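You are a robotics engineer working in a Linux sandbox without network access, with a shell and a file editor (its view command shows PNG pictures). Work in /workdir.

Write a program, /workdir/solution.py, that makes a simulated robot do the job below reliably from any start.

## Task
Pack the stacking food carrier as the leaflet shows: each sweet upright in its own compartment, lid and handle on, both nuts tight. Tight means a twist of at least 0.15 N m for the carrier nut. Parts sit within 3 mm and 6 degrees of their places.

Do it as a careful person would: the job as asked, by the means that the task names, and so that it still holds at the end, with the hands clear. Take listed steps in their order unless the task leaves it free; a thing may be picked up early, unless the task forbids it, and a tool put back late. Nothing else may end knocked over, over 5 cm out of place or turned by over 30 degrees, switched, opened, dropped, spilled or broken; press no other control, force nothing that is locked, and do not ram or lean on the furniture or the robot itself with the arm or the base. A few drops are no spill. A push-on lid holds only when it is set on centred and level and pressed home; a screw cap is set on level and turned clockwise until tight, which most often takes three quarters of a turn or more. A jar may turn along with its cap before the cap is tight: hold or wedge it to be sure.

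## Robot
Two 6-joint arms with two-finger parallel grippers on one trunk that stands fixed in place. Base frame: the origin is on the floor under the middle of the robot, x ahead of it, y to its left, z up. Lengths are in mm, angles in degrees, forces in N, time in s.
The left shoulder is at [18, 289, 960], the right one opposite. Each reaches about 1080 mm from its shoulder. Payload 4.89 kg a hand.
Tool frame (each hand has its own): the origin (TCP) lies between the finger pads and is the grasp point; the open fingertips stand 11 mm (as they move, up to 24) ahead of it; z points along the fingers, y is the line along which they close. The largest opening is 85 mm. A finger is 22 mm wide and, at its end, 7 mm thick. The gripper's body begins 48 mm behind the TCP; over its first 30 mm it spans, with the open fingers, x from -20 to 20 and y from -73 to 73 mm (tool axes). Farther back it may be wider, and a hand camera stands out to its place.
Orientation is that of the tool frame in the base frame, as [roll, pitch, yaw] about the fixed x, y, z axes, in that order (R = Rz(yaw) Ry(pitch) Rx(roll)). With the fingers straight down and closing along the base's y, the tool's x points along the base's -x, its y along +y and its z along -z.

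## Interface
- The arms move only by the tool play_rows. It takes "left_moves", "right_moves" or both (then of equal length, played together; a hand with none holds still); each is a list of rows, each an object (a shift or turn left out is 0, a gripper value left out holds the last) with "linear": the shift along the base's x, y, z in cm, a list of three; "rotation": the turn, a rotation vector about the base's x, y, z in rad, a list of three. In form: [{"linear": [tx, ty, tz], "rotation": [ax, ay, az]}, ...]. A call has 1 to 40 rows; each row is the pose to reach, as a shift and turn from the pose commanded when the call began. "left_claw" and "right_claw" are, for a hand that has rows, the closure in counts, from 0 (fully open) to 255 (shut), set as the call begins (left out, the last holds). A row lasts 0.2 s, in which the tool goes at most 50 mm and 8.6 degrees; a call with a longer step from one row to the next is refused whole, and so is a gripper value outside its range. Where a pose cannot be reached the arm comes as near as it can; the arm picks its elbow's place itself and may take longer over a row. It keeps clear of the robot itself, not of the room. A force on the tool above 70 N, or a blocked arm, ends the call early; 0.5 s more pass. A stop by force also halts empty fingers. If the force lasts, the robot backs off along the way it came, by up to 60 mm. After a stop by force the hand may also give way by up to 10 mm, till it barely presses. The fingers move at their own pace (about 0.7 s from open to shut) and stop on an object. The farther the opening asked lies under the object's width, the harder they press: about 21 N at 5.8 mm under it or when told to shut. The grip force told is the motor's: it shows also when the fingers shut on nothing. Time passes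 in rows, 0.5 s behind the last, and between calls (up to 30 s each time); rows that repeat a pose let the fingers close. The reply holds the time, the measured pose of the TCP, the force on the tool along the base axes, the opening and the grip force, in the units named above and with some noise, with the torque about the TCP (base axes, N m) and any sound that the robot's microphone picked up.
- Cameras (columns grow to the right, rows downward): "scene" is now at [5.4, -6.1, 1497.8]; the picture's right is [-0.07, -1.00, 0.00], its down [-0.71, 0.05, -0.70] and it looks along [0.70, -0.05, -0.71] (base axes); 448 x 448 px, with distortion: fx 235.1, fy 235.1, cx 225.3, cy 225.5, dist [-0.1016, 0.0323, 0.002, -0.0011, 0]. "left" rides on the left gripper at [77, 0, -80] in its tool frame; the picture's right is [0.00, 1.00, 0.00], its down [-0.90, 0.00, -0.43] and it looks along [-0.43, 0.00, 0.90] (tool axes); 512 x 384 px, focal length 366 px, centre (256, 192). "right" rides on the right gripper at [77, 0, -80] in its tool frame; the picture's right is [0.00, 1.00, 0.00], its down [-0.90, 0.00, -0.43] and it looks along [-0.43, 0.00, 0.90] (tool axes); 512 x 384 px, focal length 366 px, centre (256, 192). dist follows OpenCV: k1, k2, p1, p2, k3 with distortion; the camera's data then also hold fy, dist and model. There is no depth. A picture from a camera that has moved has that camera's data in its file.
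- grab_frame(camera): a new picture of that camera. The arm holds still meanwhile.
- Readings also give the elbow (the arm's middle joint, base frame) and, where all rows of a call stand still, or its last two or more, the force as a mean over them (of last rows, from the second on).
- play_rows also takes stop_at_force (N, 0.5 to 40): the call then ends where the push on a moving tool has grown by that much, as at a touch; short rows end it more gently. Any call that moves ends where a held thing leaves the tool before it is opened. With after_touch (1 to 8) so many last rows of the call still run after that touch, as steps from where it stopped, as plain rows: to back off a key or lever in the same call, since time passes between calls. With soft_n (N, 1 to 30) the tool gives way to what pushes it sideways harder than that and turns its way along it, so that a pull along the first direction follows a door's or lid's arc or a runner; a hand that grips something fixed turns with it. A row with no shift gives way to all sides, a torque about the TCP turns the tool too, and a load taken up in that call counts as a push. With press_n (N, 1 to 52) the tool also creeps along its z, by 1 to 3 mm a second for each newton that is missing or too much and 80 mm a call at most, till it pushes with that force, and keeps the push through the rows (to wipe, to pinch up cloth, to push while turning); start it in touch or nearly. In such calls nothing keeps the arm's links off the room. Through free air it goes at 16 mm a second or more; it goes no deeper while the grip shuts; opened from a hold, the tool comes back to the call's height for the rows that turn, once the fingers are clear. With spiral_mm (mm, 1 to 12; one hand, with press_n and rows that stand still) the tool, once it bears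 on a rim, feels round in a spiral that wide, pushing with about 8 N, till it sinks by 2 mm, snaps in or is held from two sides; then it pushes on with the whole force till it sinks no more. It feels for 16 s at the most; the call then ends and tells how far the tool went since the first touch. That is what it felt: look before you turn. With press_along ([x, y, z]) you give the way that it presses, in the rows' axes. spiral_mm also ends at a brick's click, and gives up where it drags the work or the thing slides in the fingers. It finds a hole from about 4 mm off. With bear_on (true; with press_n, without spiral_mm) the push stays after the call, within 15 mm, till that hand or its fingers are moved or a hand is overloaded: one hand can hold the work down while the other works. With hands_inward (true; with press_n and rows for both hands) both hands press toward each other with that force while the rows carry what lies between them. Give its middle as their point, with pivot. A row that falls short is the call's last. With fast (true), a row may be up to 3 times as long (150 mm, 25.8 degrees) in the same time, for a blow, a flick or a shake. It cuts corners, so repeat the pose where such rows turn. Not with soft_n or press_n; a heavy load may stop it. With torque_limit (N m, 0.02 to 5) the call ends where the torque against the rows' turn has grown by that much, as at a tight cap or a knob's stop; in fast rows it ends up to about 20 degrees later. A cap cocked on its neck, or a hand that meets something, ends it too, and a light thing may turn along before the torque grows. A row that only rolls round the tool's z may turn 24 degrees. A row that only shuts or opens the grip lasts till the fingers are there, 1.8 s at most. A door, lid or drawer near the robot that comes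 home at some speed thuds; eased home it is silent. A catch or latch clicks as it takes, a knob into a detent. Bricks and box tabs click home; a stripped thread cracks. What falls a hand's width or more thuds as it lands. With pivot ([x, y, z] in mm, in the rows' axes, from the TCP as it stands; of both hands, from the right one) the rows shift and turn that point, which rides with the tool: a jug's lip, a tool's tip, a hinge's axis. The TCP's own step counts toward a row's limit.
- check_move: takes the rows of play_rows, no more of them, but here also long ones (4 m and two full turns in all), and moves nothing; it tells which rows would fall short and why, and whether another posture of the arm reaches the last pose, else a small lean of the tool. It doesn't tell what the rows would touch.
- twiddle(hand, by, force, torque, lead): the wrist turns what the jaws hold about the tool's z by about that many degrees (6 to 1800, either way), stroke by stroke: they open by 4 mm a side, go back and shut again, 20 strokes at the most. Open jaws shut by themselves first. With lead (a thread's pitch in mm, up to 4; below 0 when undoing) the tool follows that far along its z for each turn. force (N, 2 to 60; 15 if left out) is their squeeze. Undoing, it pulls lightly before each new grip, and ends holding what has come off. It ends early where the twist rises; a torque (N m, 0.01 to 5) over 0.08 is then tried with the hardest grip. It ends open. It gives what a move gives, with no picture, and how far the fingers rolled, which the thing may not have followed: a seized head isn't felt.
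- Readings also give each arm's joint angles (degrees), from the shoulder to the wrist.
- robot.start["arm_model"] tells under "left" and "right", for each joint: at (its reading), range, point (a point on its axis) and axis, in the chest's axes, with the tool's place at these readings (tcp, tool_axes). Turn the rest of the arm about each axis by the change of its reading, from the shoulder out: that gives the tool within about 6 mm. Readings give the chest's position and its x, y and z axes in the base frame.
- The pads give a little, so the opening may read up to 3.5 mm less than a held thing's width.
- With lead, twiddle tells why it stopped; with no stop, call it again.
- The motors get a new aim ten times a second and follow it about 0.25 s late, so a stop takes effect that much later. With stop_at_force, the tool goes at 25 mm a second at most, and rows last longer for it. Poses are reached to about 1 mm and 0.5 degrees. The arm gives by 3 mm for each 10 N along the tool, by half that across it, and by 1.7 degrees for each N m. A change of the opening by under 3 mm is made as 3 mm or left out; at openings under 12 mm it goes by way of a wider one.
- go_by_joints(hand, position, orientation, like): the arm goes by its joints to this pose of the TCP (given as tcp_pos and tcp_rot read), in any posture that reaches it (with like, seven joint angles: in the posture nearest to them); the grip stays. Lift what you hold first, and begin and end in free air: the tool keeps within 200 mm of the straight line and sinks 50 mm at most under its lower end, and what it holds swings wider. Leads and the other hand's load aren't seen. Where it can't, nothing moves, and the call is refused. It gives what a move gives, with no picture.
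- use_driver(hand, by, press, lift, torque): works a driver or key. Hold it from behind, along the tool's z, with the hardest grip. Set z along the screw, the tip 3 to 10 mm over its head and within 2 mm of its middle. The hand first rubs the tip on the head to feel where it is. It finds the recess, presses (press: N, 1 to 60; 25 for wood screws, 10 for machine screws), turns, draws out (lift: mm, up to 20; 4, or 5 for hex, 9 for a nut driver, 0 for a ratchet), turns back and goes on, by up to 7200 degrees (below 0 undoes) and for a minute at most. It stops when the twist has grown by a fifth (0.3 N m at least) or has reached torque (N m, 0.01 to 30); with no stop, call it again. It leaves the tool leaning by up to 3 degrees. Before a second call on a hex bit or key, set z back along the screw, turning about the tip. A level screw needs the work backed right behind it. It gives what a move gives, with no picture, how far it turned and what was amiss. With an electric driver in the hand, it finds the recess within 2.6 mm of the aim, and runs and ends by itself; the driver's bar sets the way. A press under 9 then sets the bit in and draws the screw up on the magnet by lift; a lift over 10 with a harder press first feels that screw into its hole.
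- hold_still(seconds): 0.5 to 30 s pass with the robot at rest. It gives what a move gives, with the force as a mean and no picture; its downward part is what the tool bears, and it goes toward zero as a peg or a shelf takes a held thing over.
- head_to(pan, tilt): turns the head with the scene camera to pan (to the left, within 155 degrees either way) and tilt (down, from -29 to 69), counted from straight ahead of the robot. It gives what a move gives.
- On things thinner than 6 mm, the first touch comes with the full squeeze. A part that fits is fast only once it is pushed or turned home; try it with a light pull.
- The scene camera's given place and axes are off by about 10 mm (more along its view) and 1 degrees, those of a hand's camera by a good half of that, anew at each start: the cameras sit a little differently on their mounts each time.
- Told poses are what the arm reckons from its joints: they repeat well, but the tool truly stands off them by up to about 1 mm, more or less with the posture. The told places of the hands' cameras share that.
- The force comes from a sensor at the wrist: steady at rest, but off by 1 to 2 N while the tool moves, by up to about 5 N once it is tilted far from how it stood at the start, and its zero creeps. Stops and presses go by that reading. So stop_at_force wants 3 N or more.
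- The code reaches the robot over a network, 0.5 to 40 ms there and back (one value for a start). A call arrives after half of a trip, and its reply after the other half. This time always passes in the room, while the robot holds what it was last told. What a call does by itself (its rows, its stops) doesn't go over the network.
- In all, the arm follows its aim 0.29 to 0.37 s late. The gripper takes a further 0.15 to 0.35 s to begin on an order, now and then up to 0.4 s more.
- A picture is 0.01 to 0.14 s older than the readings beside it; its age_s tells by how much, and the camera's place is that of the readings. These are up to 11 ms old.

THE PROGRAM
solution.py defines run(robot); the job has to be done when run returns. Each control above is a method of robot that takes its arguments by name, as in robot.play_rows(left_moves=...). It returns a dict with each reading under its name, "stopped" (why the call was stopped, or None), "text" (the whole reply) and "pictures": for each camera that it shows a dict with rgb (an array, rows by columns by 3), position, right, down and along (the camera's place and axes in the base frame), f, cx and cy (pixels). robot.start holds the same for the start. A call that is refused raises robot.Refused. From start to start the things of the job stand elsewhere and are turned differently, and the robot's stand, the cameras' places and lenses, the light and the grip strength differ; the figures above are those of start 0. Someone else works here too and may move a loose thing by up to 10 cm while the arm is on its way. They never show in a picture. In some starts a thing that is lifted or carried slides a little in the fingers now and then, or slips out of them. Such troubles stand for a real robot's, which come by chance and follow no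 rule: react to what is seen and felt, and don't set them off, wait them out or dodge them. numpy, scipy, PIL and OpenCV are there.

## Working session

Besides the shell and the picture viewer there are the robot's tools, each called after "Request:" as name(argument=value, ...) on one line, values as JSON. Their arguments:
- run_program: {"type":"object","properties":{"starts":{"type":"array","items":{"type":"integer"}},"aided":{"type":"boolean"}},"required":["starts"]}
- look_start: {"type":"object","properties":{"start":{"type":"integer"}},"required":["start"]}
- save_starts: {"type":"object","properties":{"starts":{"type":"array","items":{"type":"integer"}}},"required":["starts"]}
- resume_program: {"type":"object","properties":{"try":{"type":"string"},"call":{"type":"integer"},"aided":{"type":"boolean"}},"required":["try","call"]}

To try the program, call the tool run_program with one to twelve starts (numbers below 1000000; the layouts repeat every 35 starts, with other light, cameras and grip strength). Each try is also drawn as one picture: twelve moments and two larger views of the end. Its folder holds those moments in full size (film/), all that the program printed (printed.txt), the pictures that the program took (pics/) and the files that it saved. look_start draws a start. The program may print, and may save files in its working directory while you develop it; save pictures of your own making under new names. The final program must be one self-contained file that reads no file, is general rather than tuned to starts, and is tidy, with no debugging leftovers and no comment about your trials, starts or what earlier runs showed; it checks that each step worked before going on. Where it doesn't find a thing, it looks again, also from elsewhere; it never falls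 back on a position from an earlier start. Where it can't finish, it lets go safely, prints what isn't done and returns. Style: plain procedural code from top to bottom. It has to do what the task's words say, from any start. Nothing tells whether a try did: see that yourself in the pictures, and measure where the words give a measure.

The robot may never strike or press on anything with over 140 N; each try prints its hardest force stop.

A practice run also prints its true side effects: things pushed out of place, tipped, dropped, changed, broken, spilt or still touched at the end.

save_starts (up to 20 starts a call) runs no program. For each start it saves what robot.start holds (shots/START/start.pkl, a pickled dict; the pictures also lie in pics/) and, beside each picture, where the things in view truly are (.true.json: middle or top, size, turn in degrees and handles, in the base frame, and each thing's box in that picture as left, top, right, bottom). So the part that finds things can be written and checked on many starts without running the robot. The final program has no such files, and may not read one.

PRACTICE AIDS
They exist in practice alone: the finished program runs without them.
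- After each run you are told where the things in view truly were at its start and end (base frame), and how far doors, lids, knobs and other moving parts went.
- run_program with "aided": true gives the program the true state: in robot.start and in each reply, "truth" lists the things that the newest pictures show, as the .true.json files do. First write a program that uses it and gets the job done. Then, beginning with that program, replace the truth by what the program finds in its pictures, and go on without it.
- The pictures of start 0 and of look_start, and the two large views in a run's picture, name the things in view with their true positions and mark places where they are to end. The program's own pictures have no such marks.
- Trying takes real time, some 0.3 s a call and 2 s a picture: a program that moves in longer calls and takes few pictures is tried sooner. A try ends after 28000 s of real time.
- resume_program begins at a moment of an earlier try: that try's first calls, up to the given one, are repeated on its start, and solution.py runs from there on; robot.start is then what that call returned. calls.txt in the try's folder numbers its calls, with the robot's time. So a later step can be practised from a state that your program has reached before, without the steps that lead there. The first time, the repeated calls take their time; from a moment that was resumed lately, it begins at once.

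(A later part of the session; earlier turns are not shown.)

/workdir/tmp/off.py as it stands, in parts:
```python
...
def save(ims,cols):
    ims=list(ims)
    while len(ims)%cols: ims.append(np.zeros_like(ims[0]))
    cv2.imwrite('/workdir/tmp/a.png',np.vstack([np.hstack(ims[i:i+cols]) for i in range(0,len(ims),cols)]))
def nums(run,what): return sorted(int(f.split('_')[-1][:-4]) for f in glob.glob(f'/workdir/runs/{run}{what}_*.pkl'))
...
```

Request:
run_program(starts=[105,106,107,108,109,110,111,112,114,127,130,132])

```text
start 105: the program ran to its end; ended at 1220 s after 530 calls; force stops 0; side effects: none; picture: runs/034_start105/film.png
truly, at the start (base frame, mm): carrier frame middle [865.0, -50.0, 803.0], turned -179.0 degrees; blue carrier tin middle [747.0, 167.0, 746.0], turned -48.0 degrees; yellow carrier tin middle [754.0, 299.0, 746.0], turned -48.0 degrees; white carrier tin middle [890.0, 159.0, 746.0], turned -48.0 degrees; carrier lid middle [898.0, 291.0, 738.0], turned -93.0 degrees; carrier handle middle [916.0, -311.0, 751.0], turned -90.0 degrees; green jelly mould middle [693.0, -247.0, 738.0], turned -90.0 degrees; green jelly mould middle [693.0, -313.0, 738.0], turned -90.0 degrees; green jelly mould middle [693.0, -379.0, 738.0], turned -90.0 degrees; green jelly mould middle [693.0, -445.0, 738.0], turned -90.0 degrees; pink jelly mould middle [761.0, -247.0, 738.0], turned -90.0 degrees; pink jelly mould middle [774.0, -309.0, 738.0], turned 83.0 degrees; pink jelly mould middle [761.0, -379.0, 738.0], turned -90.0 degrees; pink jelly mould middle [861.0, -507.0, 734.0], turned 95.0 degrees; layer cake middle [838.0, -261.0, 737.0], turned -90.0 degrees; layer cake middle [833.0, -374.0, 737.0], turned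 37.0 degrees
truly, at the end (base frame, mm): carrier frame middle [758.0, -26.0, 803.0], turned 173.0 degrees; blue carrier tin middle [758.0, -26.0, 750.0], turned -7.0 degrees; yellow carrier tin middle [759.0, -26.0, 794.0], turned -7.0 degrees; white carrier tin middle [759.0, -26.0, 838.0], turned -7.0 degrees; carrier lid middle [760.0, -26.0, 868.0], turned -128.0 degrees; carrier handle middle [759.0, -27.0, 892.0], turned -7.0 degrees; carrier nut middle [688.0, -17.0, 877.0], turned 176.0 degrees
Trouble: the fingers missed the green jelly.
The carrier is packed and both nuts are tight.

start 106: the program ran to its end; ended at 1201 s after 518 calls; force stops 0; side effects: none; picture: runs/034_start106/film.png
truly, at the start (base frame, mm): carrier frame middle [942.0, -29.0, 803.0], turned 41.0 degrees; blue carrier tin middle [779.0, 216.0, 746.0], turned -54.0 degrees; yellow carrier tin middle [800.0, 346.0, 746.0], turned -54.0 degrees; white carrier tin middle [921.0, 193.0, 746.0], turned -54.0 degrees; carrier lid middle [942.0, 324.0, 738.0], turned -99.0 degrees; carrier handle middle [966.0, -261.0, 751.0], turned -90.0 degrees; green jelly mould middle [743.0, -197.0, 738.0], turned -90.0 degrees; green jelly mould middle [743.0, -263.0, 738.0], turned -90.0 degrees; green jelly mould middle [933.0, -462.0, 734.0], turned 141.0 degrees; green jelly mould middle [743.0, -395.0, 738.0], turned -90.0 degrees; pink jelly mould middle [811.0, -197.0, 738.0], turned -90.0 degrees; pink jelly mould middle [811.0, -263.0, 738.0], turned -90.0 degrees; pink jelly mould middle [779.0, -458.0, 734.0], turned 3.0 degrees; pink jelly mould middle [797.0, -331.0, 738.0], turned 136.0 degrees; layer cake middle [888.0, -211.0, 737.0],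 turned -90.0 degrees; layer cake middle [904.0, -308.0, 737.0], turned 22.0 degrees
truly, at the end (base frame, mm): carrier frame middle [778.0, -41.0, 803.0], turned 39.0 degrees; blue carrier tin middle [778.0, -40.0, 750.0], turned -140.0 degrees; yellow carrier tin middle [778.0, -40.0, 794.0], turned 39.0 degrees; white carrier tin middle [778.0, -40.0, 838.0], turned 39.0 degrees; carrier lid middle [778.0, -40.0, 868.0], turned -118.0 degrees; carrier handle middle [778.0, -41.0, 891.0], turned 39.0 degrees; carrier nut middle [833.0, 5.0, 877.0], turned -61.0 degrees; carrier nut middle [723.0, -86.0, 877.0], turned 119.0 degrees
The carrier is packed and both nuts are tight.

start 107: the program ran to its end; ended at 1240 s after 543 calls; force stops 0; side effects: none; picture: runs/034_start107/film.png
truly, at the start (base frame, mm): carrier frame middle [729.0, 53.0, 803.0], turned 12.0 degrees; blue carrier tin middle [674.0, 294.0, 746.0], turned -46.0 degrees; yellow carrier tin middle [677.0, 426.0, 746.0], turned -46.0 degrees; white carrier tin middle [818.0, 290.0, 746.0], turned -46.0 degrees; carrier lid middle [821.0, 422.0, 738.0], turned -91.0 degrees; carrier handle middle [880.0, -212.0, 751.0], turned -92.0 degrees; green jelly mould middle [643.0, -147.0, 738.0], turned -90.0 degrees; green jelly mould middle [856.0, -410.0, 734.0], turned -52.0 degrees; green jelly mould middle [643.0, -279.0, 738.0], turned -90.0 degrees; green jelly mould middle [790.0, -332.0, 738.0], turned 100.0 degrees; pink jelly mould middle [711.0, -147.0, 738.0], turned -90.0 degrees; pink jelly mould middle [643.0, -202.0, 738.0], turned 113.0 degrees; pink jelly mould middle [695.0, -267.0, 738.0], turned -163.0 degrees; pink jelly mould middle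 [632.0, -331.0, 738.0], turned 106.0 degrees; layer cake middle [788.0, -161.0, 737.0], turned -90.0 degrees; layer cake middle [857.0, -334.0, 737.0], turned 23.0 degrees
truly, at the end (base frame, mm): carrier frame middle [732.0, 41.0, 803.0], turned 8.0 degrees; blue carrier tin middle [733.0, 41.0, 750.0], turned 7.0 degrees; yellow carrier tin middle [732.0, 42.0, 794.0], turned 8.0 degrees; white carrier tin middle [732.0, 41.0, 838.0], turned 8.0 degrees; carrier lid middle [732.0, 42.0, 868.0], turned -126.0 degrees; carrier handle middle [731.0, 41.0, 891.0], turned -173.0 degrees; carrier nut middle [802.0, 51.0, 877.0], turned -82.0 degrees; carrier nut middle [662.0, 32.0, 877.0], turned -127.0 degrees; brown tin tray middle [748.0, 358.0, 726.0], turned -91.0 degrees
Trouble: the fingers missed the pink jelly.
The carrier is packed and both nuts are tight.

start 108: the program ran to its end; ended at 1251 s after 533 calls; force stops 0; side effects: none; picture: runs/034_start108/film.png
truly, at the start (base frame, mm): carrier frame middle [909.0, 86.0, 803.0], turned -90.0 degrees; blue carrier tin middle [743.0, 312.0, 746.0], turned -46.0 degrees; yellow carrier tin middle [745.0, 444.0, 746.0], turned -46.0 degrees; white carrier tin middle [887.0, 309.0, 746.0], turned -46.0 degrees; carrier lid middle [889.0, 441.0, 738.0], turned -91.0 degrees; carrier handle middle [916.0, -211.0, 751.0], turned -90.0 degrees; green jelly mould middle [693.0, -147.0, 738.0], turned -90.0 degrees; green jelly mould middle [693.0, -213.0, 738.0], turned -90.0 degrees; green jelly mould middle [693.0, -279.0, 738.0], turned -90.0 degrees; green jelly mould middle [687.0, -352.0, 738.0], turned -128.0 degrees; pink jelly mould middle [761.0, -147.0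, 738.0], turned -90.0 degrees; pink jelly mould middle [752.0, -224.0, 738.0], turned 115.0 degrees; pink jelly mould middle [804.0, -409.0, 734.0], turned -164.0 degrees; pink jelly mould middle [770.0, -292.0, 738.0], turned 117.0 degrees; layer cake middle [838.0, -161.0, 737.0], turned -90.0 degrees; layer cake middle [844.0, -259.0, 737.0], turned -41.0 degrees
truly, at the end (base frame, mm): carrier frame middle [795.0, 5.0, 803.0], turned -97.0 degrees; blue carrier tin middle [795.0, 6.0, 750.0], turned -97.0 degrees; yellow carrier tin middle [796.0, 5.0, 794.0], turned -98.0 degrees; white carrier tin middle [795.0, 5.0, 838.0], turned -98.0 degrees; carrier lid middle [795.0, 5.0, 868.0], turned -127.0 degrees; carrier handle middle [795.0, 5.0, 891.0], turned -97.0 degrees; carrier nut middle [786.0, -65.0, 877.0], turned -101.0 degrees; carrier nut middle [804.0, 76.0, 877.0], turned 81.0 degrees
The carrier is packed and both nuts are tight.

start 109: the program ran to its end; ended at 1179 s after 510 calls; force stops 0; side effects: none; picture: runs/034_start109/film.png
truly, at the start (base frame, mm): carrier frame middle [919.0, 114.0, 803.0], turned 58.0 degrees; blue carrier tin middle [802.0, 339.0, 746.0], turned -39.0 degrees; yellow carrier tin middle [788.0, 471.0, 746.0], turned -39.0 degrees; white carrier tin middle [945.0, 354.0, 746.0], turned -39.0 degrees; carrier lid middle [932.0, 485.0, 738.0], turned -84.0 degrees; carrier handle middle [955.0, -141.0, 751.0], turned -86.0 degrees; green jelly mould middle [728.0, -93.0, 738.0], turned -86.0 degrees; green jelly mould middle [915.0, -202.0, 738.0], turned 100.0 degrees; green jelly mould middle [735.0, -176.0, 738.0], turned -132.0 degrees; green jelly mould middle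 [846.0, -297.0, 738.0], turned 26.0 degrees; pink jelly mould middle [795.0, -89.0, 738.0], turned -86.0 degrees; pink jelly mould middle [819.0, -191.0, 738.0], turned 102.0 degrees; pink jelly mould middle [780.0, -284.0, 738.0], turned 24.0 degrees; pink jelly mould middle [732.0, -361.0, 734.0], turned -65.0 degrees; layer cake middle [873.0, -97.0, 737.0], turned -86.0 degrees; layer cake middle [956.0, -279.0, 737.0], turned 170.0 degrees
truly, at the end (base frame, mm): carrier frame middle [782.0, 52.0, 803.0], turned 56.0 degrees; blue carrier tin middle [782.0, 52.0, 750.0], turned 56.0 degrees; yellow carrier tin middle [782.0, 52.0, 794.0], turned -125.0 degrees; white carrier tin middle [781.0, 52.0, 838.0], turned 56.0 degrees; carrier lid middle [781.0, 52.0, 868.0], turned -118.0 degrees; carrier handle middle [782.0, 52.0, 891.0], turned -124.0 degrees; carrier nut middle [742.0, -6.0, 877.0], turned -89.0 degrees; carrier nut middle [822.0, 111.0, 877.0], turned 111.0 degrees
The carrier is packed and both nuts are tight.

start 110: the program ran to its end; ended at 1286 s after 569 calls; force stops 0; side effects: none; picture: runs/034_start110/film.png
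truly, at the start (base frame, mm): carrier frame middle [805.0, 7.0, 803.0], turned -109.0 degrees; blue carrier tin middle [714.0, 245.0, 746.0], turned -45.0 degrees; yellow carrier tin middle [713.0, 377.0, 746.0], turned -45.0 degrees; white carrier tin middle [858.0, 246.0, 746.0], turned -45.0 degrees; carrier lid middle [857.0, 378.0, 738.0], turned -90.0 degrees; carrier handle middle [916.0, -245.0, 751.0], turned -87.0 degrees; green jelly mould middle [690.0, -191.0, 738.0], turned -87.0 degrees; green jelly mould middle [693.0, -257.0, 738.0], turned -87.0 degrees; green jelly mould middle [696.0, -323.0, 738.0], turned -87.0 degrees; green jelly mould middle [702.0, -461.0, 734.0], turned -1.0 degrees; pink jelly mould middle [758.0, -188.0, 738.0], turned -87.0 degrees; pink jelly mould middle [761.0, -254.0, 738.0], turned -87.0 degrees; pink jelly mould middle [776.0, -334.0, 738.0], turned -101.0 degrees; pink jelly mould middle [785.0, -462.0, 734.0], turned 56.0 degrees; layer cake middle [836.0, -199.0, 737.0], turned -87.0 degrees; layer cake middle [846.0, -280.0, 737.0], turned -28.0 degrees
truly, at the end (base frame, mm): carrier frame middle [780.0, -13.0, 803.0], turned -113.0 degrees; blue carrier tin middle [780.0, -12.0, 750.0], turned -113.0 degrees; yellow carrier tin middle [780.0, -13.0, 794.0], turned -113.0 degrees; white carrier tin middle [780.0, -14.0, 838.0], turned -113.0 degrees; carrier lid middle [779.0, -14.0, 868.0], turned -126.0 degrees; carrier handle middle [780.0, -14.0, 891.0], turned -113.0 degrees; carrier nut middle [807.0, 52.0, 877.0], turned -52.0 degrees; carrier nut middle [752.0, -79.0, 877.0], turned -163.0 degrees
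Trouble: the fingers missed the nut.
The carrier is packed and both nuts are tight.

start 111: the program ran to its end; ended at 1285 s after 544 calls; force stops 0; side effects: none; picture: runs/034_start111/film.png
truly, at the start (base frame, mm): carrier frame middle [763.0, -18.0, 803.0], turned 92.0 degrees; blue carrier tin middle [751.0, 212.0, 746.0], turned -59.0 degrees; yellow carrier tin middle [782.0, 340.0, 746.0], turned -59.0 degrees; white carrier tin middle [891.0, 178.0, 746.0], turned -59.0 degrees; carrier lid middle [922.0, 307.0, 738.0], turned -104.0 degrees; carrier handle middle [916.0, -261.0, 751.0], turned -90.0 degrees; green jelly mould middle [693.0, -197.0, 738.0], turned -90.0 degrees; green jelly mould middle [679.0, -263.0, 738.0], turned -33.0 degrees; green jelly mould middle [693.0, -329.0, 738.0], turned -90.0 degrees; green jelly mould middle [693.0, -395.0, 738.0], turned -90.0 degrees; pink jelly mould middle [761.0, -197.0, 738.0], turned -90.0 degrees; pink jelly mould middle [761.0, -263.0, 738.0], turned -90.0 degrees; pink jelly mould middle [761.0, -329.0, 738.0], turned -90.0 degrees; pink jelly mould middle [832.0, -461.0, 734.0], turned -85.0 degrees; layer cake middle [838.0, -211.0, 737.0], turned -90.0 degrees; layer cake middle [855.0, -305.0, 737.0], turned -154.0 degrees
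truly, at the end (base frame, mm): carrier frame middle [767.0, -18.0, 803.0], turned 89.0 degrees; blue carrier tin middle [767.0, -17.0, 750.0], turned -92.0 degrees; yellow carrier tin middle [767.0, -18.0, 794.0], turned -92.0 degrees; white carrier tin middle [767.0, -18.0, 838.0], turned -92.0 degrees; carrier lid middle [767.0, -18.0, 868.0], turned -133.0 degrees; carrier handle middle [767.0, -18.0, 891.0], turned -92.0 degrees; carrier nut middle [769.0, 53.0, 877.0], turned -132.0 degrees; carrier nut middle [765.0, -89.0, 877.0], turned 16.0 degrees
Trouble: the fingers missed the green jelly.
The carrier is packed and both nuts are tight.

start 112: the program ran to its end; ended at 1066 s after 475 calls; force stops 0; side effects: none; picture: runs/034_start112/film.png
truly, at the start (base frame, mm): carrier frame middle [580.0, 462.0, 803.0], turned 59.0 degrees; blue carrier tin middle [396.0, 561.0, 746.0], turned -3.0 degrees; yellow carrier tin middle [309.0, 659.0, 746.0], turned -3.0 degrees; white carrier tin middle [504.0, 656.0, 746.0], turned -3.0 degrees; carrier lid middle [416.0, 755.0, 738.0], turned -48.0 degrees; carrier handle middle [845.0, 357.0, 751.0], turned -43.0 degrees; green jelly mould middle [647.0, 236.0, 738.0], turned -43.0 degrees; green jelly mould middle [696.0, 191.0, 738.0], turned -43.0 degrees; green jelly mould middle [744.0, 147.0, 738.0], turned -43.0 degrees; green jelly mould middle [818.0, 131.0, 738.0], turned 3.0 degrees; pink jelly mould middle [693.0, 286.0, 738.0], turned -43.0 degrees; pink jelly mould middle [832.0, 39.0, 734.0], turned 113.0 degrees; pink jelly mould middle [790.0, 197.0, 738.0], turned -43.0 degrees; pink jelly mould middle [945.0, 277.0, 738.0], turned -42.0 degrees; layer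 cake middle [755.0, 333.0, 737.0], turned -43.0 degrees; layer cake middle [842.0, 246.0, 737.0], turned -88.0 degrees
truly, at the end (base frame, mm): carrier frame middle [581.0, 462.0, 803.0], turned 57.0 degrees; blue carrier tin middle [581.0, 461.0, 750.0], turned 57.0 degrees; yellow carrier tin middle [581.0, 462.0, 794.0], turned -123.0 degrees; white carrier tin middle [582.0, 462.0, 838.0], turned 57.0 degrees; carrier lid middle [582.0, 462.0, 868.0], turned -94.0 degrees; carrier handle middle [582.0, 462.0, 891.0], turned 57.0 degrees; carrier nut middle [620.0, 521.0, 877.0], turned 8.0 degrees; carrier nut middle [543.0, 402.0, 877.0], turned -87.0 degrees; brown tin tray middle [406.0, 658.0, 726.0], turned -48.0 degrees
The carrier is packed and both nuts are tight.

start 114: the program ran to its end; ended at 1265 s after 546 calls; force stops 0; side effects: none; picture: runs/034_start114/film.png
truly, at the start (base frame, mm): carrier frame middle [769.0, 116.0, 803.0], turned 59.0 degrees; blue carrier tin middle [694.0, 362.0, 746.0], turned -52.0 degrees; yellow carrier tin middle [709.0, 493.0, 746.0], turned -52.0 degrees; white carrier tin middle [837.0, 345.0, 746.0], turned -52.0 degrees; carrier lid middle [852.0, 476.0, 738.0], turned -97.0 degrees; carrier handle middle [869.0, -158.0, 751.0], turned -92.0 degrees; green jelly mould middle [636.0, -93.0, 738.0], turned -91.0 degrees; green jelly mould middle [628.0, -170.0, 738.0], turned 38.0 degrees; green jelly mould middle [635.0, -225.0, 738.0], turned -91.0 degrees; green jelly mould middle [634.0, -291.0, 738.0], turned -91.0 degrees; pink jelly mould middle [704.0, -94.0, 738.0], turned -91.0 degrees; pink jelly mould middle [754.0, -351.0, 734.0], turned 93.0 degrees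; pink jelly mould middle [703.0, -226.0, 738.0], turned -91.0 degrees; pink jelly mould middle [697.0, -363.0, 734.0], turned 60.0 degrees; layer cake middle [781.0, -109.0, 737.0], turned -91.0 degrees; layer cake middle [796.0, -229.0, 737.0], turned -95.0 degrees
truly, at the end (base frame, mm): carrier frame middle [715.0, 65.0, 803.0], turned 58.0 degrees; blue carrier tin middle [715.0, 64.0, 750.0], turned 59.0 degrees; yellow carrier tin middle [715.0, 64.0, 794.0], turned -122.0 degrees; white carrier tin middle [715.0, 64.0, 838.0], turned 58.0 degrees; carrier lid middle [715.0, 65.0, 868.0], turned -126.0 degrees; carrier handle middle [715.0, 64.0, 891.0], turned -122.0 degrees; carrier nut middle [678.0, 4.0, 877.0], turned -69.0 degrees; carrier nut middle [752.0, 125.0, 877.0], turned -148.0 degrees
The carrier is packed and both nuts are tight.

start 127: the program ran to its end; ended at 1160 s after 541 calls; force stops 0; side effects: none; picture: runs/034_start127/film.png
truly, at the start (base frame, mm): carrier frame middle [939.0, 24.0, 803.0], turned -61.0 degrees; blue carrier tin middle [811.0, 280.0, 746.0], turned -47.0 degrees; yellow carrier tin middle [815.0, 411.0, 746.0], turned -47.0 degrees; white carrier tin middle [955.0, 274.0, 746.0], turned -47.0 degrees; carrier lid middle [959.0, 406.0, 738.0], turned -92.0 degrees; carrier handle middle [966.0, -211.0, 751.0], turned -90.0 degrees; green jelly mould middle [743.0, -147.0, 738.0], turned -90.0 degrees; green jelly mould middle [815.0, -341.0, 738.0], turned 86.0 degrees; green jelly mould middle [743.0, -279.0, 738.0], turned -90.0 degrees; green jelly mould middle [743.0, -345.0, 738.0], turned -90.0 degrees; pink jelly mould middle [811.0, -147.0, 738.0], turned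 -90.0 degrees; pink jelly mould middle [763.0, -211.0, 738.0], turned -15.0 degrees; pink jelly mould middle [834.0, -206.0, 738.0], turned -73.0 degrees; pink jelly mould middle [807.0, -413.0, 734.0], turned -154.0 degrees; layer cake middle [888.0, -161.0, 737.0], turned -90.0 degrees; layer cake middle [908.0, -231.0, 737.0], turned -167.0 degrees
truly, at the end (base frame, mm): carrier frame middle [793.0, 46.0, 803.0], turned -60.0 degrees; blue carrier tin middle [793.0, 46.0, 750.0], turned -60.0 degrees; yellow carrier tin middle [792.0, 46.0, 794.0], turned -60.0 degrees; white carrier tin middle [792.0, 47.0, 838.0], turned -59.0 degrees; carrier lid middle [792.0, 47.0, 868.0], turned -119.0 degrees; carrier handle middle [793.0, 45.0, 891.0], turned 121.0 degrees; carrier nut middle [828.0, -15.0, 877.0], turned 41.0 degrees; carrier nut middle [757.0, 107.0, 877.0], turned 148.0 degrees
The carrier is packed and both nuts are tight.

start 130: the program ran to its end; ended at 1491 s after 610 calls; force stops 0; side effects: none; picture: runs/034_start130/film.png
truly, at the start (base frame, mm): carrier frame middle [772.0, 2.0, 803.0], turned -98.0 degrees; blue carrier tin middle [635.0, 243.0, 746.0], turned -54.0 degrees; yellow carrier tin middle [655.0, 374.0, 746.0], turned -54.0 degrees; white carrier tin middle [777.0, 221.0, 746.0], turned -54.0 degrees; carrier lid middle [798.0, 351.0, 738.0], turned -99.0 degrees; carrier handle middle [805.0, -248.0, 751.0], turned -87.0 degrees; green jelly mould middle [579.0, -194.0, 738.0], turned -87.0 degrees; green jelly mould middle [582.0, -260.0, 738.0], turned -87.0 degrees; green jelly mould middle [585.0, -326.0, 738.0], turned -87.0 degrees; green jelly mould middle [603.0, -451.0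, 734.0], turned 60.0 degrees; pink jelly mould middle [647.0, -191.0, 738.0], turned -87.0 degrees; pink jelly mould middle [717.0, -365.0, 738.0], turned 49.0 degrees; pink jelly mould middle [653.0, -323.0, 738.0], turned -87.0 degrees; pink jelly mould middle [715.0, -459.0, 734.0], turned 40.0 degrees; layer cake middle [724.0, -202.0, 737.0], turned -87.0 degrees; layer cake middle [749.0, -269.0, 737.0], turned 0.0 degrees
truly, at the end (base frame, mm): carrier frame middle [772.0, 4.0, 803.0], turned -99.0 degrees; blue carrier tin middle [771.0, 4.0, 750.0], turned 81.0 degrees; yellow carrier tin middle [772.0, 4.0, 794.0], turned -99.0 degrees; white carrier tin middle [772.0, 3.0, 838.0], turned -99.0 degrees; carrier lid middle [772.0, 4.0, 868.0], turned -121.0 degrees; carrier handle middle [772.0, 3.0, 891.0], turned -99.0 degrees; brown sweets tray middle [688.0, -288.0, 726.0], turned -87.0 degrees; brown tin tray middle [716.0, 297.0, 726.0], turned -99.0 degrees
Trouble: the fingers missed the pink jelly.
The carrier is packed and both nuts are tight.

start 132: the program ran to its end; ended at 1332 s after 584 calls; force stops 0; side effects: none; picture: runs/034_start132/film.png
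truly, at the start (base frame, mm): carrier frame middle [726.0, -31.0, 803.0], turned 23.0 degrees; blue carrier tin middle [722.0, 182.0, 746.0], turned -49.0 degrees; yellow carrier tin middle [730.0, 314.0, 746.0], turned -49.0 degrees; white carrier tin middle [866.0, 173.0, 746.0], turned -49.0 degrees; carrier lid middle [874.0, 305.0, 738.0], turned -94.0 degrees; carrier handle middle [916.0, -261.0, 751.0], turned -90.0 degrees; green jelly mould middle [693.0, -197.0, 738.0], turned -90.0 degrees; green jelly mould middle [693.0, -263.0, 738.0], turned -90.0 degrees; green jelly mould middle [784.0, -387.0, 738.0], turned 166.0 degrees; green jelly mould middle [752.0, -319.0, 738.0], turned -154.0 degrees; pink jelly mould middle [761.0, -197.0, 738.0], turned -90.0 degrees; pink jelly mould middle [761.0, -263.0, 738.0], turned -90.0 degrees; pink jelly mould middle [706.0, -461.0, 734.0], turned -18.0 degrees; pink jelly mould middle [721.0, -384.0, 738.0], turned 27.0 degrees; layer cake middle [838.0, -211.0, 737.0], turned -90.0 degrees; layer cake middle [853.0, -288.0, 737.0], turned 25.0 degrees
truly, at the end (base frame, mm): carrier frame middle [725.0, -31.0, 803.0], turned 22.0 degrees; blue carrier tin middle [725.0, -32.0, 750.0], turned 22.0 degrees; yellow carrier tin middle [725.0, -32.0, 794.0], turned 21.0 degrees; white carrier tin middle [725.0, -32.0, 838.0], turned 21.0 degrees; carrier lid middle [726.0, -32.0, 868.0], turned -115.0 degrees; carrier handle middle [726.0, -31.0, 891.0], turned -158.0 degrees; carrier nut middle [659.0, -57.0, 877.0], turned -136.0 degrees; carrier nut middle [792.0, -5.0, 877.0], turned -68.0 degrees
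Trouble: the fingers missed the pink jelly.
Trouble: the handle didn't come down on its place.
The carrier is packed and both nuts are tight.
```

```bash
cd /workdir && cp solution.py final_034.py; ls runs/034_start130/pics | wc -l; ls runs/034_start130/pics | head -8;  ls runs/034_start130/pics | tail -4; cat runs/034_start130/pics/$(ls runs/034_start130/pics | grep json | tail -1); grep -c grab runs/034_start130/calls.txt; ls runs/034_start130/film
```

```text
310
000_left.json
000_left.png
000_right.json
000_right.png
000_scene.json
000_scene.png
003_left.json
003_left.png
662_right.json
662_right.png
664_right.json
664_right.png
{"position": [816.1, -3.0, 1040.0], "right": [-0.147, -0.9891, -0.002], "down": [-0.9276, 0.1371, 0.3476], "along": [-0.3435, 0.053, -0.9376], "f": 365.7, "cx": 256.0, "cy": 192.0, "age_s": 0.042}152
00_0s.png
01_46s.png
02_119s.png
03_182s.png
04_268s.png
05_376s.png
06_522s.png
07_716s.png
08_980s.png
09_1145s.png
10_1338s.png
11_1491s.png
```

View /workdir/runs/034_start130/film.png

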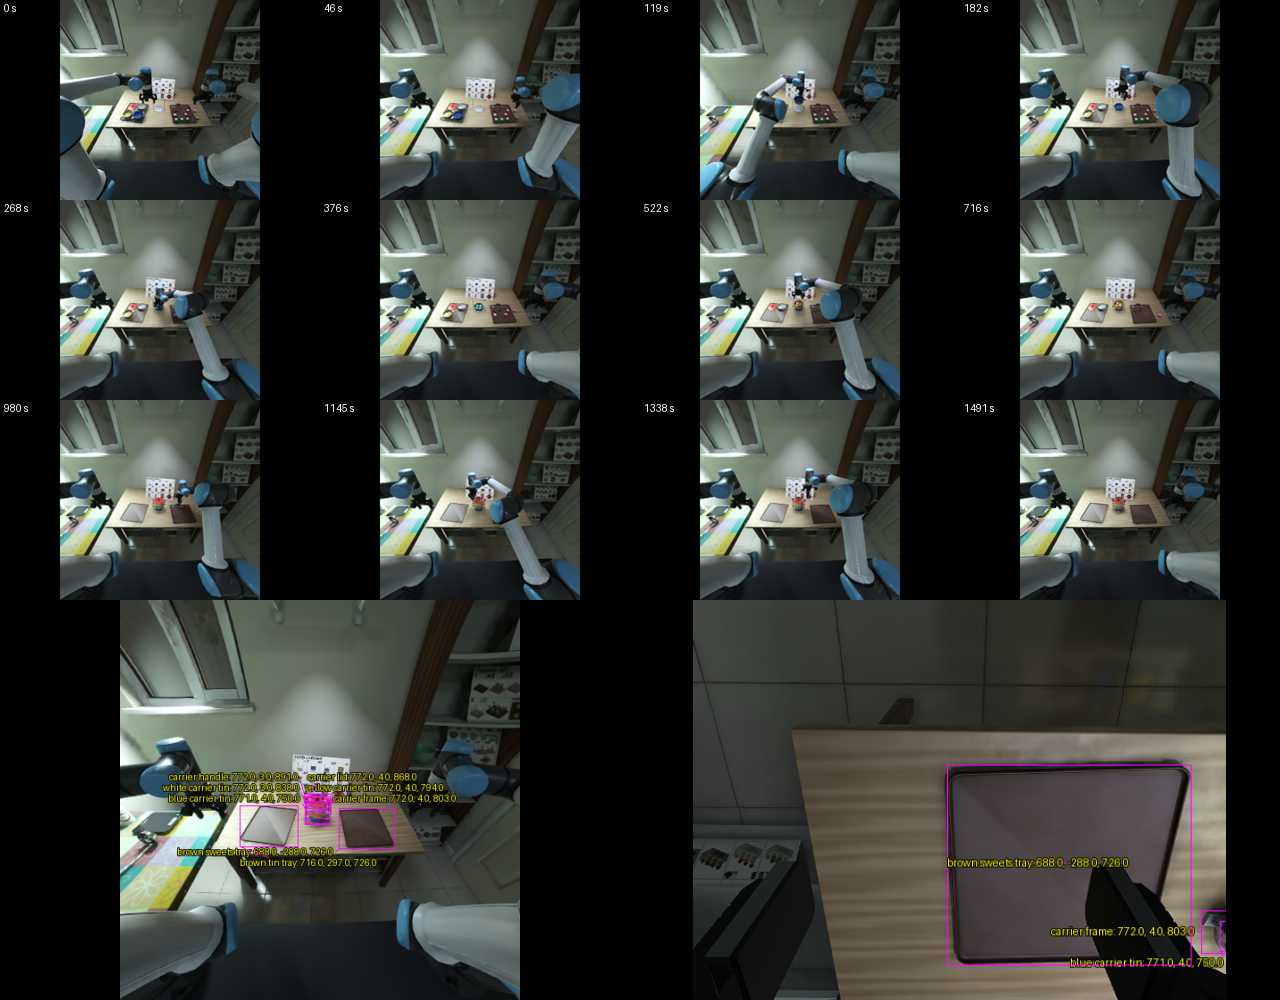

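```bash
cd /workdir && cat > tmp/check.py <<'E'
# check.py glob: for each run, the last carrier picture of each tier and the last picture
import sys,glob,json,cv2,numpy as np
rows=[]
for d in sorted(sum((glob.glob('/workdir/runs/'+a) for a in sys.argv[1:]),[])):
    P=[]
    for f in sorted(glob.glob(d+'/pics/*_[lr]*.json'),key=lambda f:int(f.split('/')[-1].split('_')[0])):
        if 'true' in f: continue
        j=json.load(open(f));R=np.column_stack([j['right'],j['down'],j['along']]);c=np.array(j['position'])
        ray=R@np.array([0,-0.109,0.994]) ; P.append((f,c,R,ray))
    pairs=[]
    for a,b in zip(P,P[1:]):
        if a[0][-7:]!=b[0][-7:] or a[2][:,0]@b[2][:,0]>0.3: continue
        t,*_=np.linalg.lstsq(np.column_stack([a[3],-b[3]]),b[1]-a[1],rcond=None);x=a[1]+t[0]*a[3]
        if np.linalg.norm(x-b[1]-t[1]*b[3])<5 and t.max()<400: pairs.append((x,a,b))
    end=pairs[-1][0];ims=[]
    lid=next(i for i,(x,a,b) in enumerate(pairs) if x[2]>845 and np.hypot(*(x-end)[:2])<60 and (lambda h:((h[...,0]<8)|(h[...,0]>170)).mean()>.9 and (h[...,1]>90).mean()>.8)(cv2.cvtColor(cv2.imread(a[0][:-4]+'png')[82:222,186:326],cv2.COLOR_BGR2HSV)))
    def crop(x,v,r):
        l=(x-v[1])@v[2];px=l[:2]/l[2]*365.7+[256,192];s=int(2*r*365.7/l[2])
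        im=cv2.getRectSubPix(cv2.imread(v[0][:-4]+'png'),(s,s),tuple(px.tolist()))
        return cv2.resize((255*(im/255.)**0.7).astype(np.uint8),(190,190),interpolation=cv2.INTER_AREA)
    for z in (772,816,860):
        x,a,b=[p for p in pairs[:lid] if abs(p[0][2]-z)<15 and np.hypot(*(p[0]-end)[:2])<60][-1];ims.append(crop(x,min(a,b,key=lambda v:v[3][2]),66))
    ims.append(crop(end+[0,0,10],pairs[-1][2],92))
    row=np.hstack(ims);cv2.putText(row,d.split('start')[-1],(2,16),0,0.55,(0,255,255),2);rows.append(row)
if len(rows)%2: rows.append(rows[0]*0)
cv2.imwrite('/workdir/tmp/a.png',np.vstack([np.hstack(rows[i:i+2]) for i in range(0,len(rows),2)]))
E
python tmp/check.py '034_*'
```

```text
Traceback (most recent call last):
  File "/workdir/tmp/check.py", line 16, in <module>
    lid=next(i for i,(x,a,b) in enumerate(pairs) if x[2]>845 and np.hypot(*(x-end)[:2])<60 and (lambda h:((h[...,0]<8)|(h[...,0]>170)).mean()>.9 and (h[...,1]>90).mean()>.8)(cv2.cvtColor(cv2.imread(a[0][:-4]+'png')[82:222,186:326],cv2.COLOR_BGR2HSV)))
StopIteration
```

View /workdir/tmp/a.png

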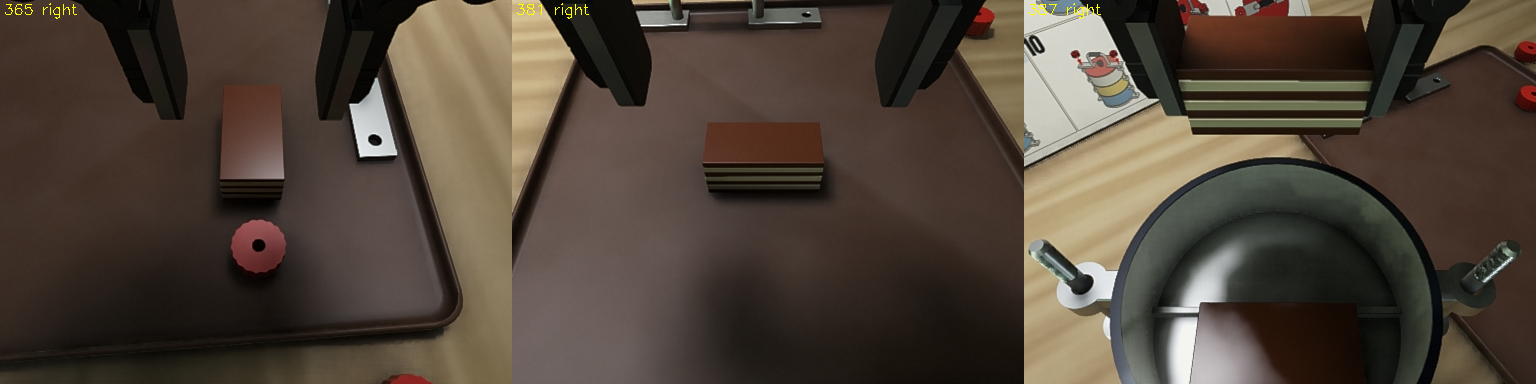

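```bash
cd /workdir && python - <<'E'
s=open('tmp/check.py').read()
import re
s=re.sub(r"    lid=next.*\n","",s)
s=s.replace("pairs[:lid] if abs(p[0][2]-z)<15 and np.hypot(*(p[0]-end)[:2])<60][-1]","pairs if abs(aim(p)-z)<2.8 and np.hypot(*(p[0]-end)[:2])<60][-2]")
s=s.replace("for z in (772,816,860):","for z,dist in ((772.4,237.6),(816.4,193.6),(860.4,180)):\n        aim=lambda p:min(((v[1]+dist*v[3])[2] for v in p[1:]),key=lambda h:abs(h-z))")
s=s.replace("np.array([0,-0.109,0.994])","np.array([0,-0.1085,0.9941])")
open('tmp/check.py','w').write(s)
E
python tmp/check.py '034_*' && cp tmp/a.png tmp/check034.png
```

```text
(no output)
```

View /workdir/tmp/check034.png

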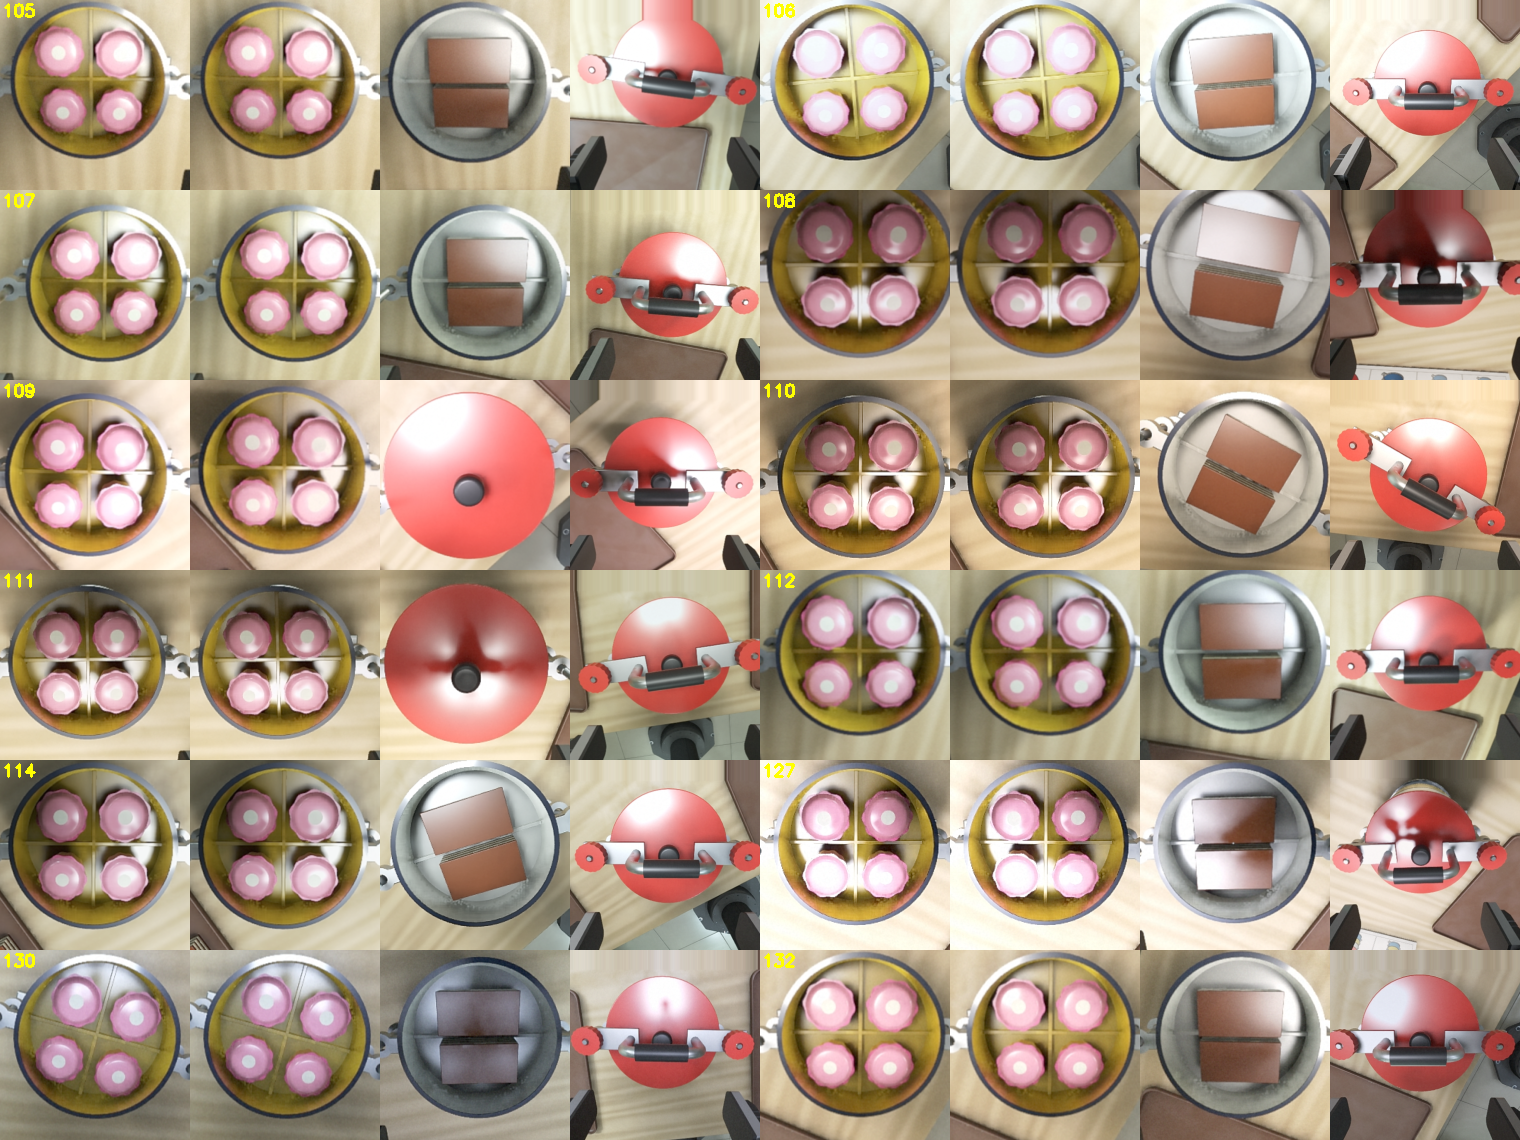

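```bash
cd /workdir && python - <<'E'
s=open('tmp/check.py').read()
a=s.index("    for z,dist in");b=s.index("    ims.append(crop(end")
s=s[:a]+'''    for z in (772,816,860):
        c=[crop(x,min(a,b,key=lambda v:v[3][2]),66) for x,a,b in pairs if abs(x[2]-z)<20 and np.hypot(*(x-end)[:2])<60]
        if z==860:
            red=[(lambda h:(((h[...,0]<5)|(h[...,0]>170))&(h[...,1]>50)).mean())(cv2.cvtColor(i,cv2.COLOR_BGR2HSV))>0.3 for i in c]
            c=c[:red.index(True)+1]
        ims.append(c[-2])
'''+s[b:]
s=s.replace("(190,190)","(150,150)")
open('tmp/check.py','w').write(s)
E
python tmp/check.py '034_*' && cp tmp/a.png tmp/check034.png
```

```text
(no output)
```

View /workdir/tmp/check034.png

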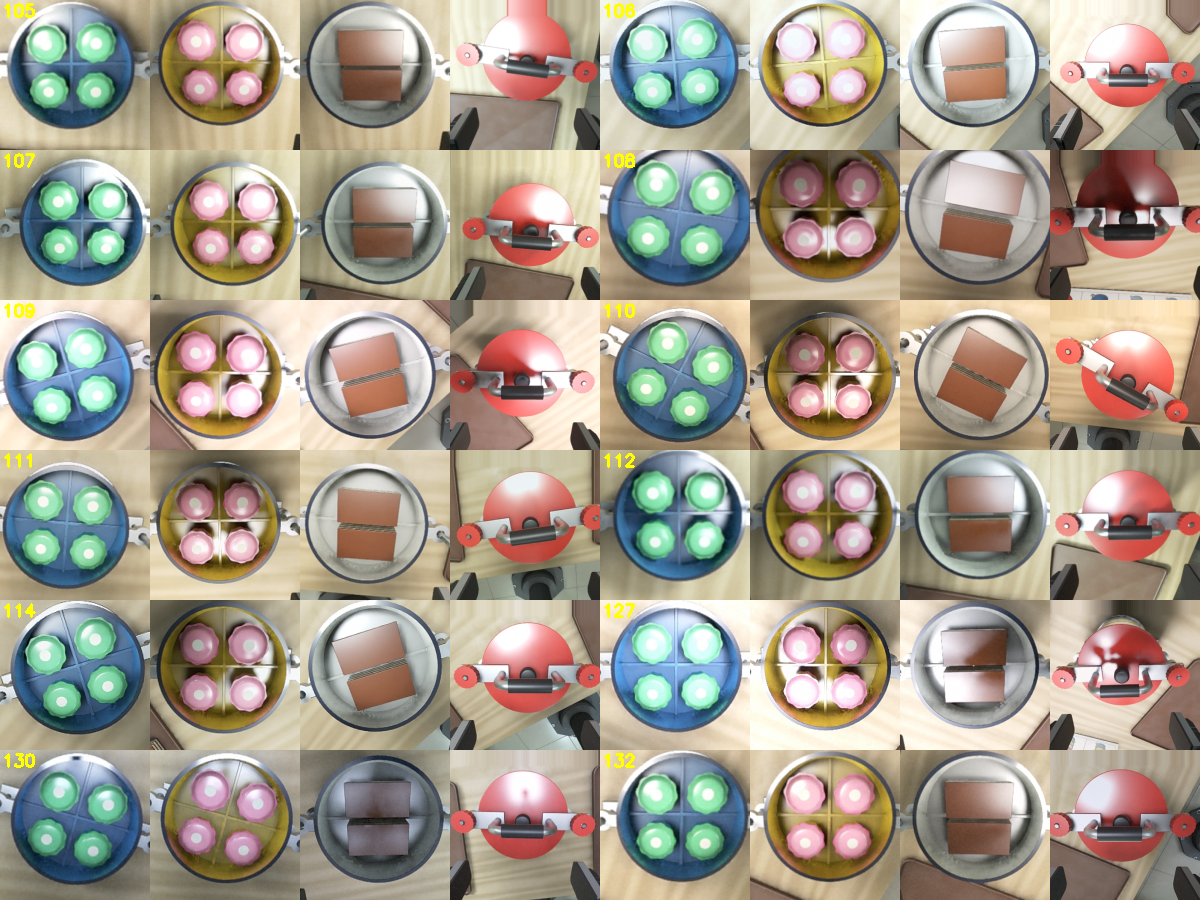

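```bash
cd /workdir && for f in runs/02[468]_start*/log.txt; do awk -v r=${f:14:2} '/take .* handle/{f=1} f&&/in hand/{h=$0;n++} f&&/ seat /{gsub(/.*in hand/,"",h); s=$0; gsub(/.*seat [^[]*/,"",s); gsub(/ +/," ",h); gsub(/ +/," ",s); gsub(/\].*/,"]",s); print r,n,h,"seat",s; f=0}' $f; done | awk '{print}' | cut -c1-170; cat start0/pics/000_scene.json | cut -c1-600; ls start0 start0/pics
```

```text
17 1  [ 0.29 0.18 -0.01] [ 0.22 -0.27 -0.01] 0.61 [ 1.26 0.13 -3.46] [-0.01 -1.65 -0.04] 0.68 seat [0.2 0.1 4.01]
18 1  [ 0.55 -0.14 -0.11] [ 0.38 0.3 -0.04] 0.52 [ 0.77 -0. -1.81] [ 0.53 -0.38 -0.13] 0.60 seat [0.1 0. 0.22]
20 1  [ 0.41 -0.02 -0.08] [-0.31 -0.33 -0.23] 0.56 [ 0.12 -0.09 -0.99] [-0.47 0.16 -0.18] 0.58 seat [-0.4 0. -0.91]
21 1  [ 0.18 -0.01 0.08] [ 0.23 0.46 -0.09] 0.57 [ 0.6 0.04 -0.81] [ 0.12 -0.15 -0.23] 0.57 seat [ 0.3 0.1 -0.48]
22 1  [0.42 0.17 0.03] [-0.12 0.04 -0.16] 0.43 [ 1.7 0.17 -1.73] [-0.17 -0.86 -0.2 ] 0.58 seat [ 0.3 0.7 -0.19]
23 1  [ 0.01 -0.03 -0. ] [ 0.01 -0.68 -0.03] 0.55 [-0.03 -0.06 -1.68] [ 0.28 -0.44 0.45] 0.60 seat [ 0. 0.3 -1. ]
24 1  [-0.23 0.15 0.08] [-0.15 -0.29 -0.08] 0.60 [ 0.12 0.12 -0.86] [-0.05 -0.94 0.05] 0.62 seat [ 0.2 0. -0.78]
25 1  [ 0.18 -0.19 0.03] [ 0.48 -0.02 0.1 ] 0.53 [ 0.35 -0.23 -1.32] [ 1.36 -0.28 0.4 ] 0.60 seat [0.4 0.3 0.12]
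27 1  [-0.04 0.23 0.05] [-0.44 -0.45 0.3 ] 0.56 [ 0.36 0.24 -1.9 ] [-0.78 -1.22 -0.01] 0.65 seat [0.3 0.1 1.7]
28 1  [ 0.12 -0.03 0.08] [ 0.34 -0.06 -0.13] 0.48 [0.51 0.07 1.23] [ 0.51 1.46 -0.14] 0.54 seat [-0.4 0.1 -0.81]
29 2  [ 0.35 0. -0.04] [0.17 0.71 0.35] 0.51 [ 0.41 0. -1.96] [-0.25 0.67 0.1 ] 0.55 seat [-0.3 -0.2 0.4]
30 1  [-0.19 -0.11 0.01] [ 0.16 -0.45 -0.02] 0.64 [-0.08 -0.07 0.25] [ 0.24 -0.6 -0.03] 0.62 seat [ 0.1 0.1 -0.41]
31 1  [-0.54 0.13 0.08] [-0.26 -0.19 -0.09] 0.60 [ 0.49 0.22 -2.88] [-0.52 -1.89 -0.32] 0.62 seat [ 0.6 -0.2 -0.98]
32 1  [ 0.1 -0.27 -0.03] [ 0.25 -0.46 0.11] 0.53 [ 0.1 0.01 -1.72] [-0.5 -0.58 -1.02] 0.58 seat [-0.1 -0.2 -0.97]
33 1  [0.35 0.06 0.11] [-0.57 -0.33 -0.12] 0.54 [-0.01 0.16 -1.55] [-0.77 -0.72 -0.13] 0.63 seat [-0.4 -0.2 0.95]
34 1  [-0.11 -0.22 -0.02] [ 0.78 -0.47 -0.05] 0.56 [ 0.36 -0.25 1.48] [ 1.5 -1.34 0.23] 0.63 seat [ 0.2 0. -1.67]
36 1  [-0.12 0.06 -0.01] [-0.66 -0.44 0.1 ] 0.73 [0.14 0.26 3.06] [-1.03 -1.26 -0.09] 0.75 seat [-0.1 0.1 -2.41]
37 1  [ 0.3 -0.16 -0.1 ] [ 0.51 -0.96 0.06] 0.58 [-0.02 -0.1 -1.06] [ 0.58 -0.46 0.1 ] 0.60 seat [ 0.5 0.1 -0.59]
39 1  [ 0.19 0.21 -0.02] [-0.2 0.02 0.26] 0.43 [ 0.54 0.45 -2.63] [-0.15 -0.53 0.22] 0.50 seat [ 0.1 -0.1 0.85]
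40 1  [-0.11 0.04 0.04] [ 0.28 -0.4 -0.15] 0.52 [ 0.75 0.05 -3.06] [ 0.73 -2.49 0.11] 0.63 seat [0.3 0.2 4.9]
40 2  [-0.11 0.18 -0.02] [-0.91 -0.15 0.02] 0.59 [ 0.45 0.15 -1.8 ] [-0.92 -0.93 0.01] 0.61 seat [ 0. -0.1 -0.67]
41 1  [ 0.47 0.27 -0.04] [-0.48 -0.59 0.13] 0.63 [ 0.82 0.19 -2.39] [-0.6 -1. 0.02] 0.65 seat [-0.3 -0.1 -0.45]
54 1  [ 0.43 -0.05 -0. ] [ 0.48 -0.02 0.08] 0.55 [ 0.85 -0.02 -0.94] [ 0.58 -0.78 0.11] 0.60 seat [ 0.3 0.4 -0.8]
57 1  [0.38 0.08 0.04] [-1.02 -0.16 0.21] 0.49 [0.79 0. 1.66] [-0.72 0.17 0.55] 0.50 seat [-0.5 -0.4 -0.68]
43 1  [-0.24 0.05 -0.06] [-0.04 -0.06 -0.34] 0.52 [ 0.08 0.08 -1.29] [ 0.05 -0.73 -0.31] 0.55 seat [ 0.2 0. -0.6]
45 1  [ 0.3 -0.07 -0.02] [-0.02 0.25 0.05] 0.59 [ 0.44 -0.03 -1.16] [ 0.07 -0.01 0.12] 0.63 seat [ 0.2 0.2 -0.48]
47 1  [0.23 0.08 0.06] [-0.1 -0.62 -0.19] 0.62 [ 0.38 0.05 -1.21] [-0.12 -0.76 -0.13] 0.62 seat [ 0.1 0. -0.26]
48 1  [-0.15 -0.07 0.04] [ 0.23 -0.29 0.16] 0.58 [-0.18 0.06 -1.58] [ 0.04 -0.16 0.13] 0.64 seat [-0.1 -0.1 -0.33]
50 2  [-0.05 -0.01 0.04] [ 0.23 -0.41 -0.12] 0.56 [ 0.35 0.02 -2.02] [ 0.42 -0.9 0.27] 0.64 seat [0.2 0.1 1.13]
51 1  [ 0.33 -0.27 0.1 ] [ 0.48 -0.04 -0.01] 0.53 [ 0.32 0.06 -1.43] [ 1.65 -0.11 0.76] 0.60 seat [-0.3 -0.2 0.34]
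56 1  [-0.3 -0.04 0.02] [0.4 0.28 0.12] 0.59 [-0.3 -0.01 0.1 ] [0.49 0.28 0.17] 0.59 seat [ 0.2 0. -1.02]
61 1  [ 0.14 0.01 -0.07] [ 0.04 -0.46 0.09] 0.65 [-0.13 0.23 -1.04] [ 0.2 -0.01 0.12] 0.66 seat [ 0. 0.2 -0.63]
66 1  [-0. -0.43 -0.01] [ 0.95 -0.35 -0.16] 0.56 [ 0.09 -0.33 -2.67] [ 1.2 -0.38 -0.23] 0.62 seat [ 0.1 0.2 -1.3]
70 1  [-0.32 -0.06 -0.01] [ 0.34 -0.58 -0.04] 0.59 [ 0.02 0.02 -1.82] [ 0.46 -1.03 -0.02] 0.62 seat [ 0.1 0.1 -0.29]
73 1  [ 0.3 0.24 -0.04] [-0.66 -0.39 -0.2 ] 0.64 [ 0.29 0.13 -0.11] [-0.84 -0.39 -0.23] 0.64 seat [ 0.3 -0.1 -1.16]
{"position": [5.4, -6.1, 1497.8], "right": [-0.0661, -0.9978, 0.0], "down": [-0.71, 0.0471, -0.7026], "along": [0.7011, -0.0465, -0.7116], "f": 235.1, "cx": 225.3, "cy": 225.5, "fy": 235.1, "dist": [-0.1016, 0.0323, 0.002, -0.0011, 0], "model": "radial", "age_s": 0.045}
start0:
pics

start0/pics:
000_left.json
000_left.png
000_right.json
000_right.png
000_scene.json
000_scene.png
```

```bash
cd /workdir && python -c "
import cv2,numpy as np
a=cv2.imread('runs/034_start106/film.png')[600:,120:520]; b=cv2.imread('start0/pics/000_scene.png')
print(b.shape)
cv2.imwrite('tmp/b.png',np.hstack([cv2.resize(a[100:300,80:320],(720,600),interpolation=cv2.INTER_CUBIC),cv2.resize(b[int(.25*b.shape[0]):int(.75*b.shape[0]),int(.2*b.shape[1]):int(.8*b.shape[1])],(720,600),interpolation=cv2.INTER_CUBIC)]))"
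```

```text
(448, 448, 3)
```

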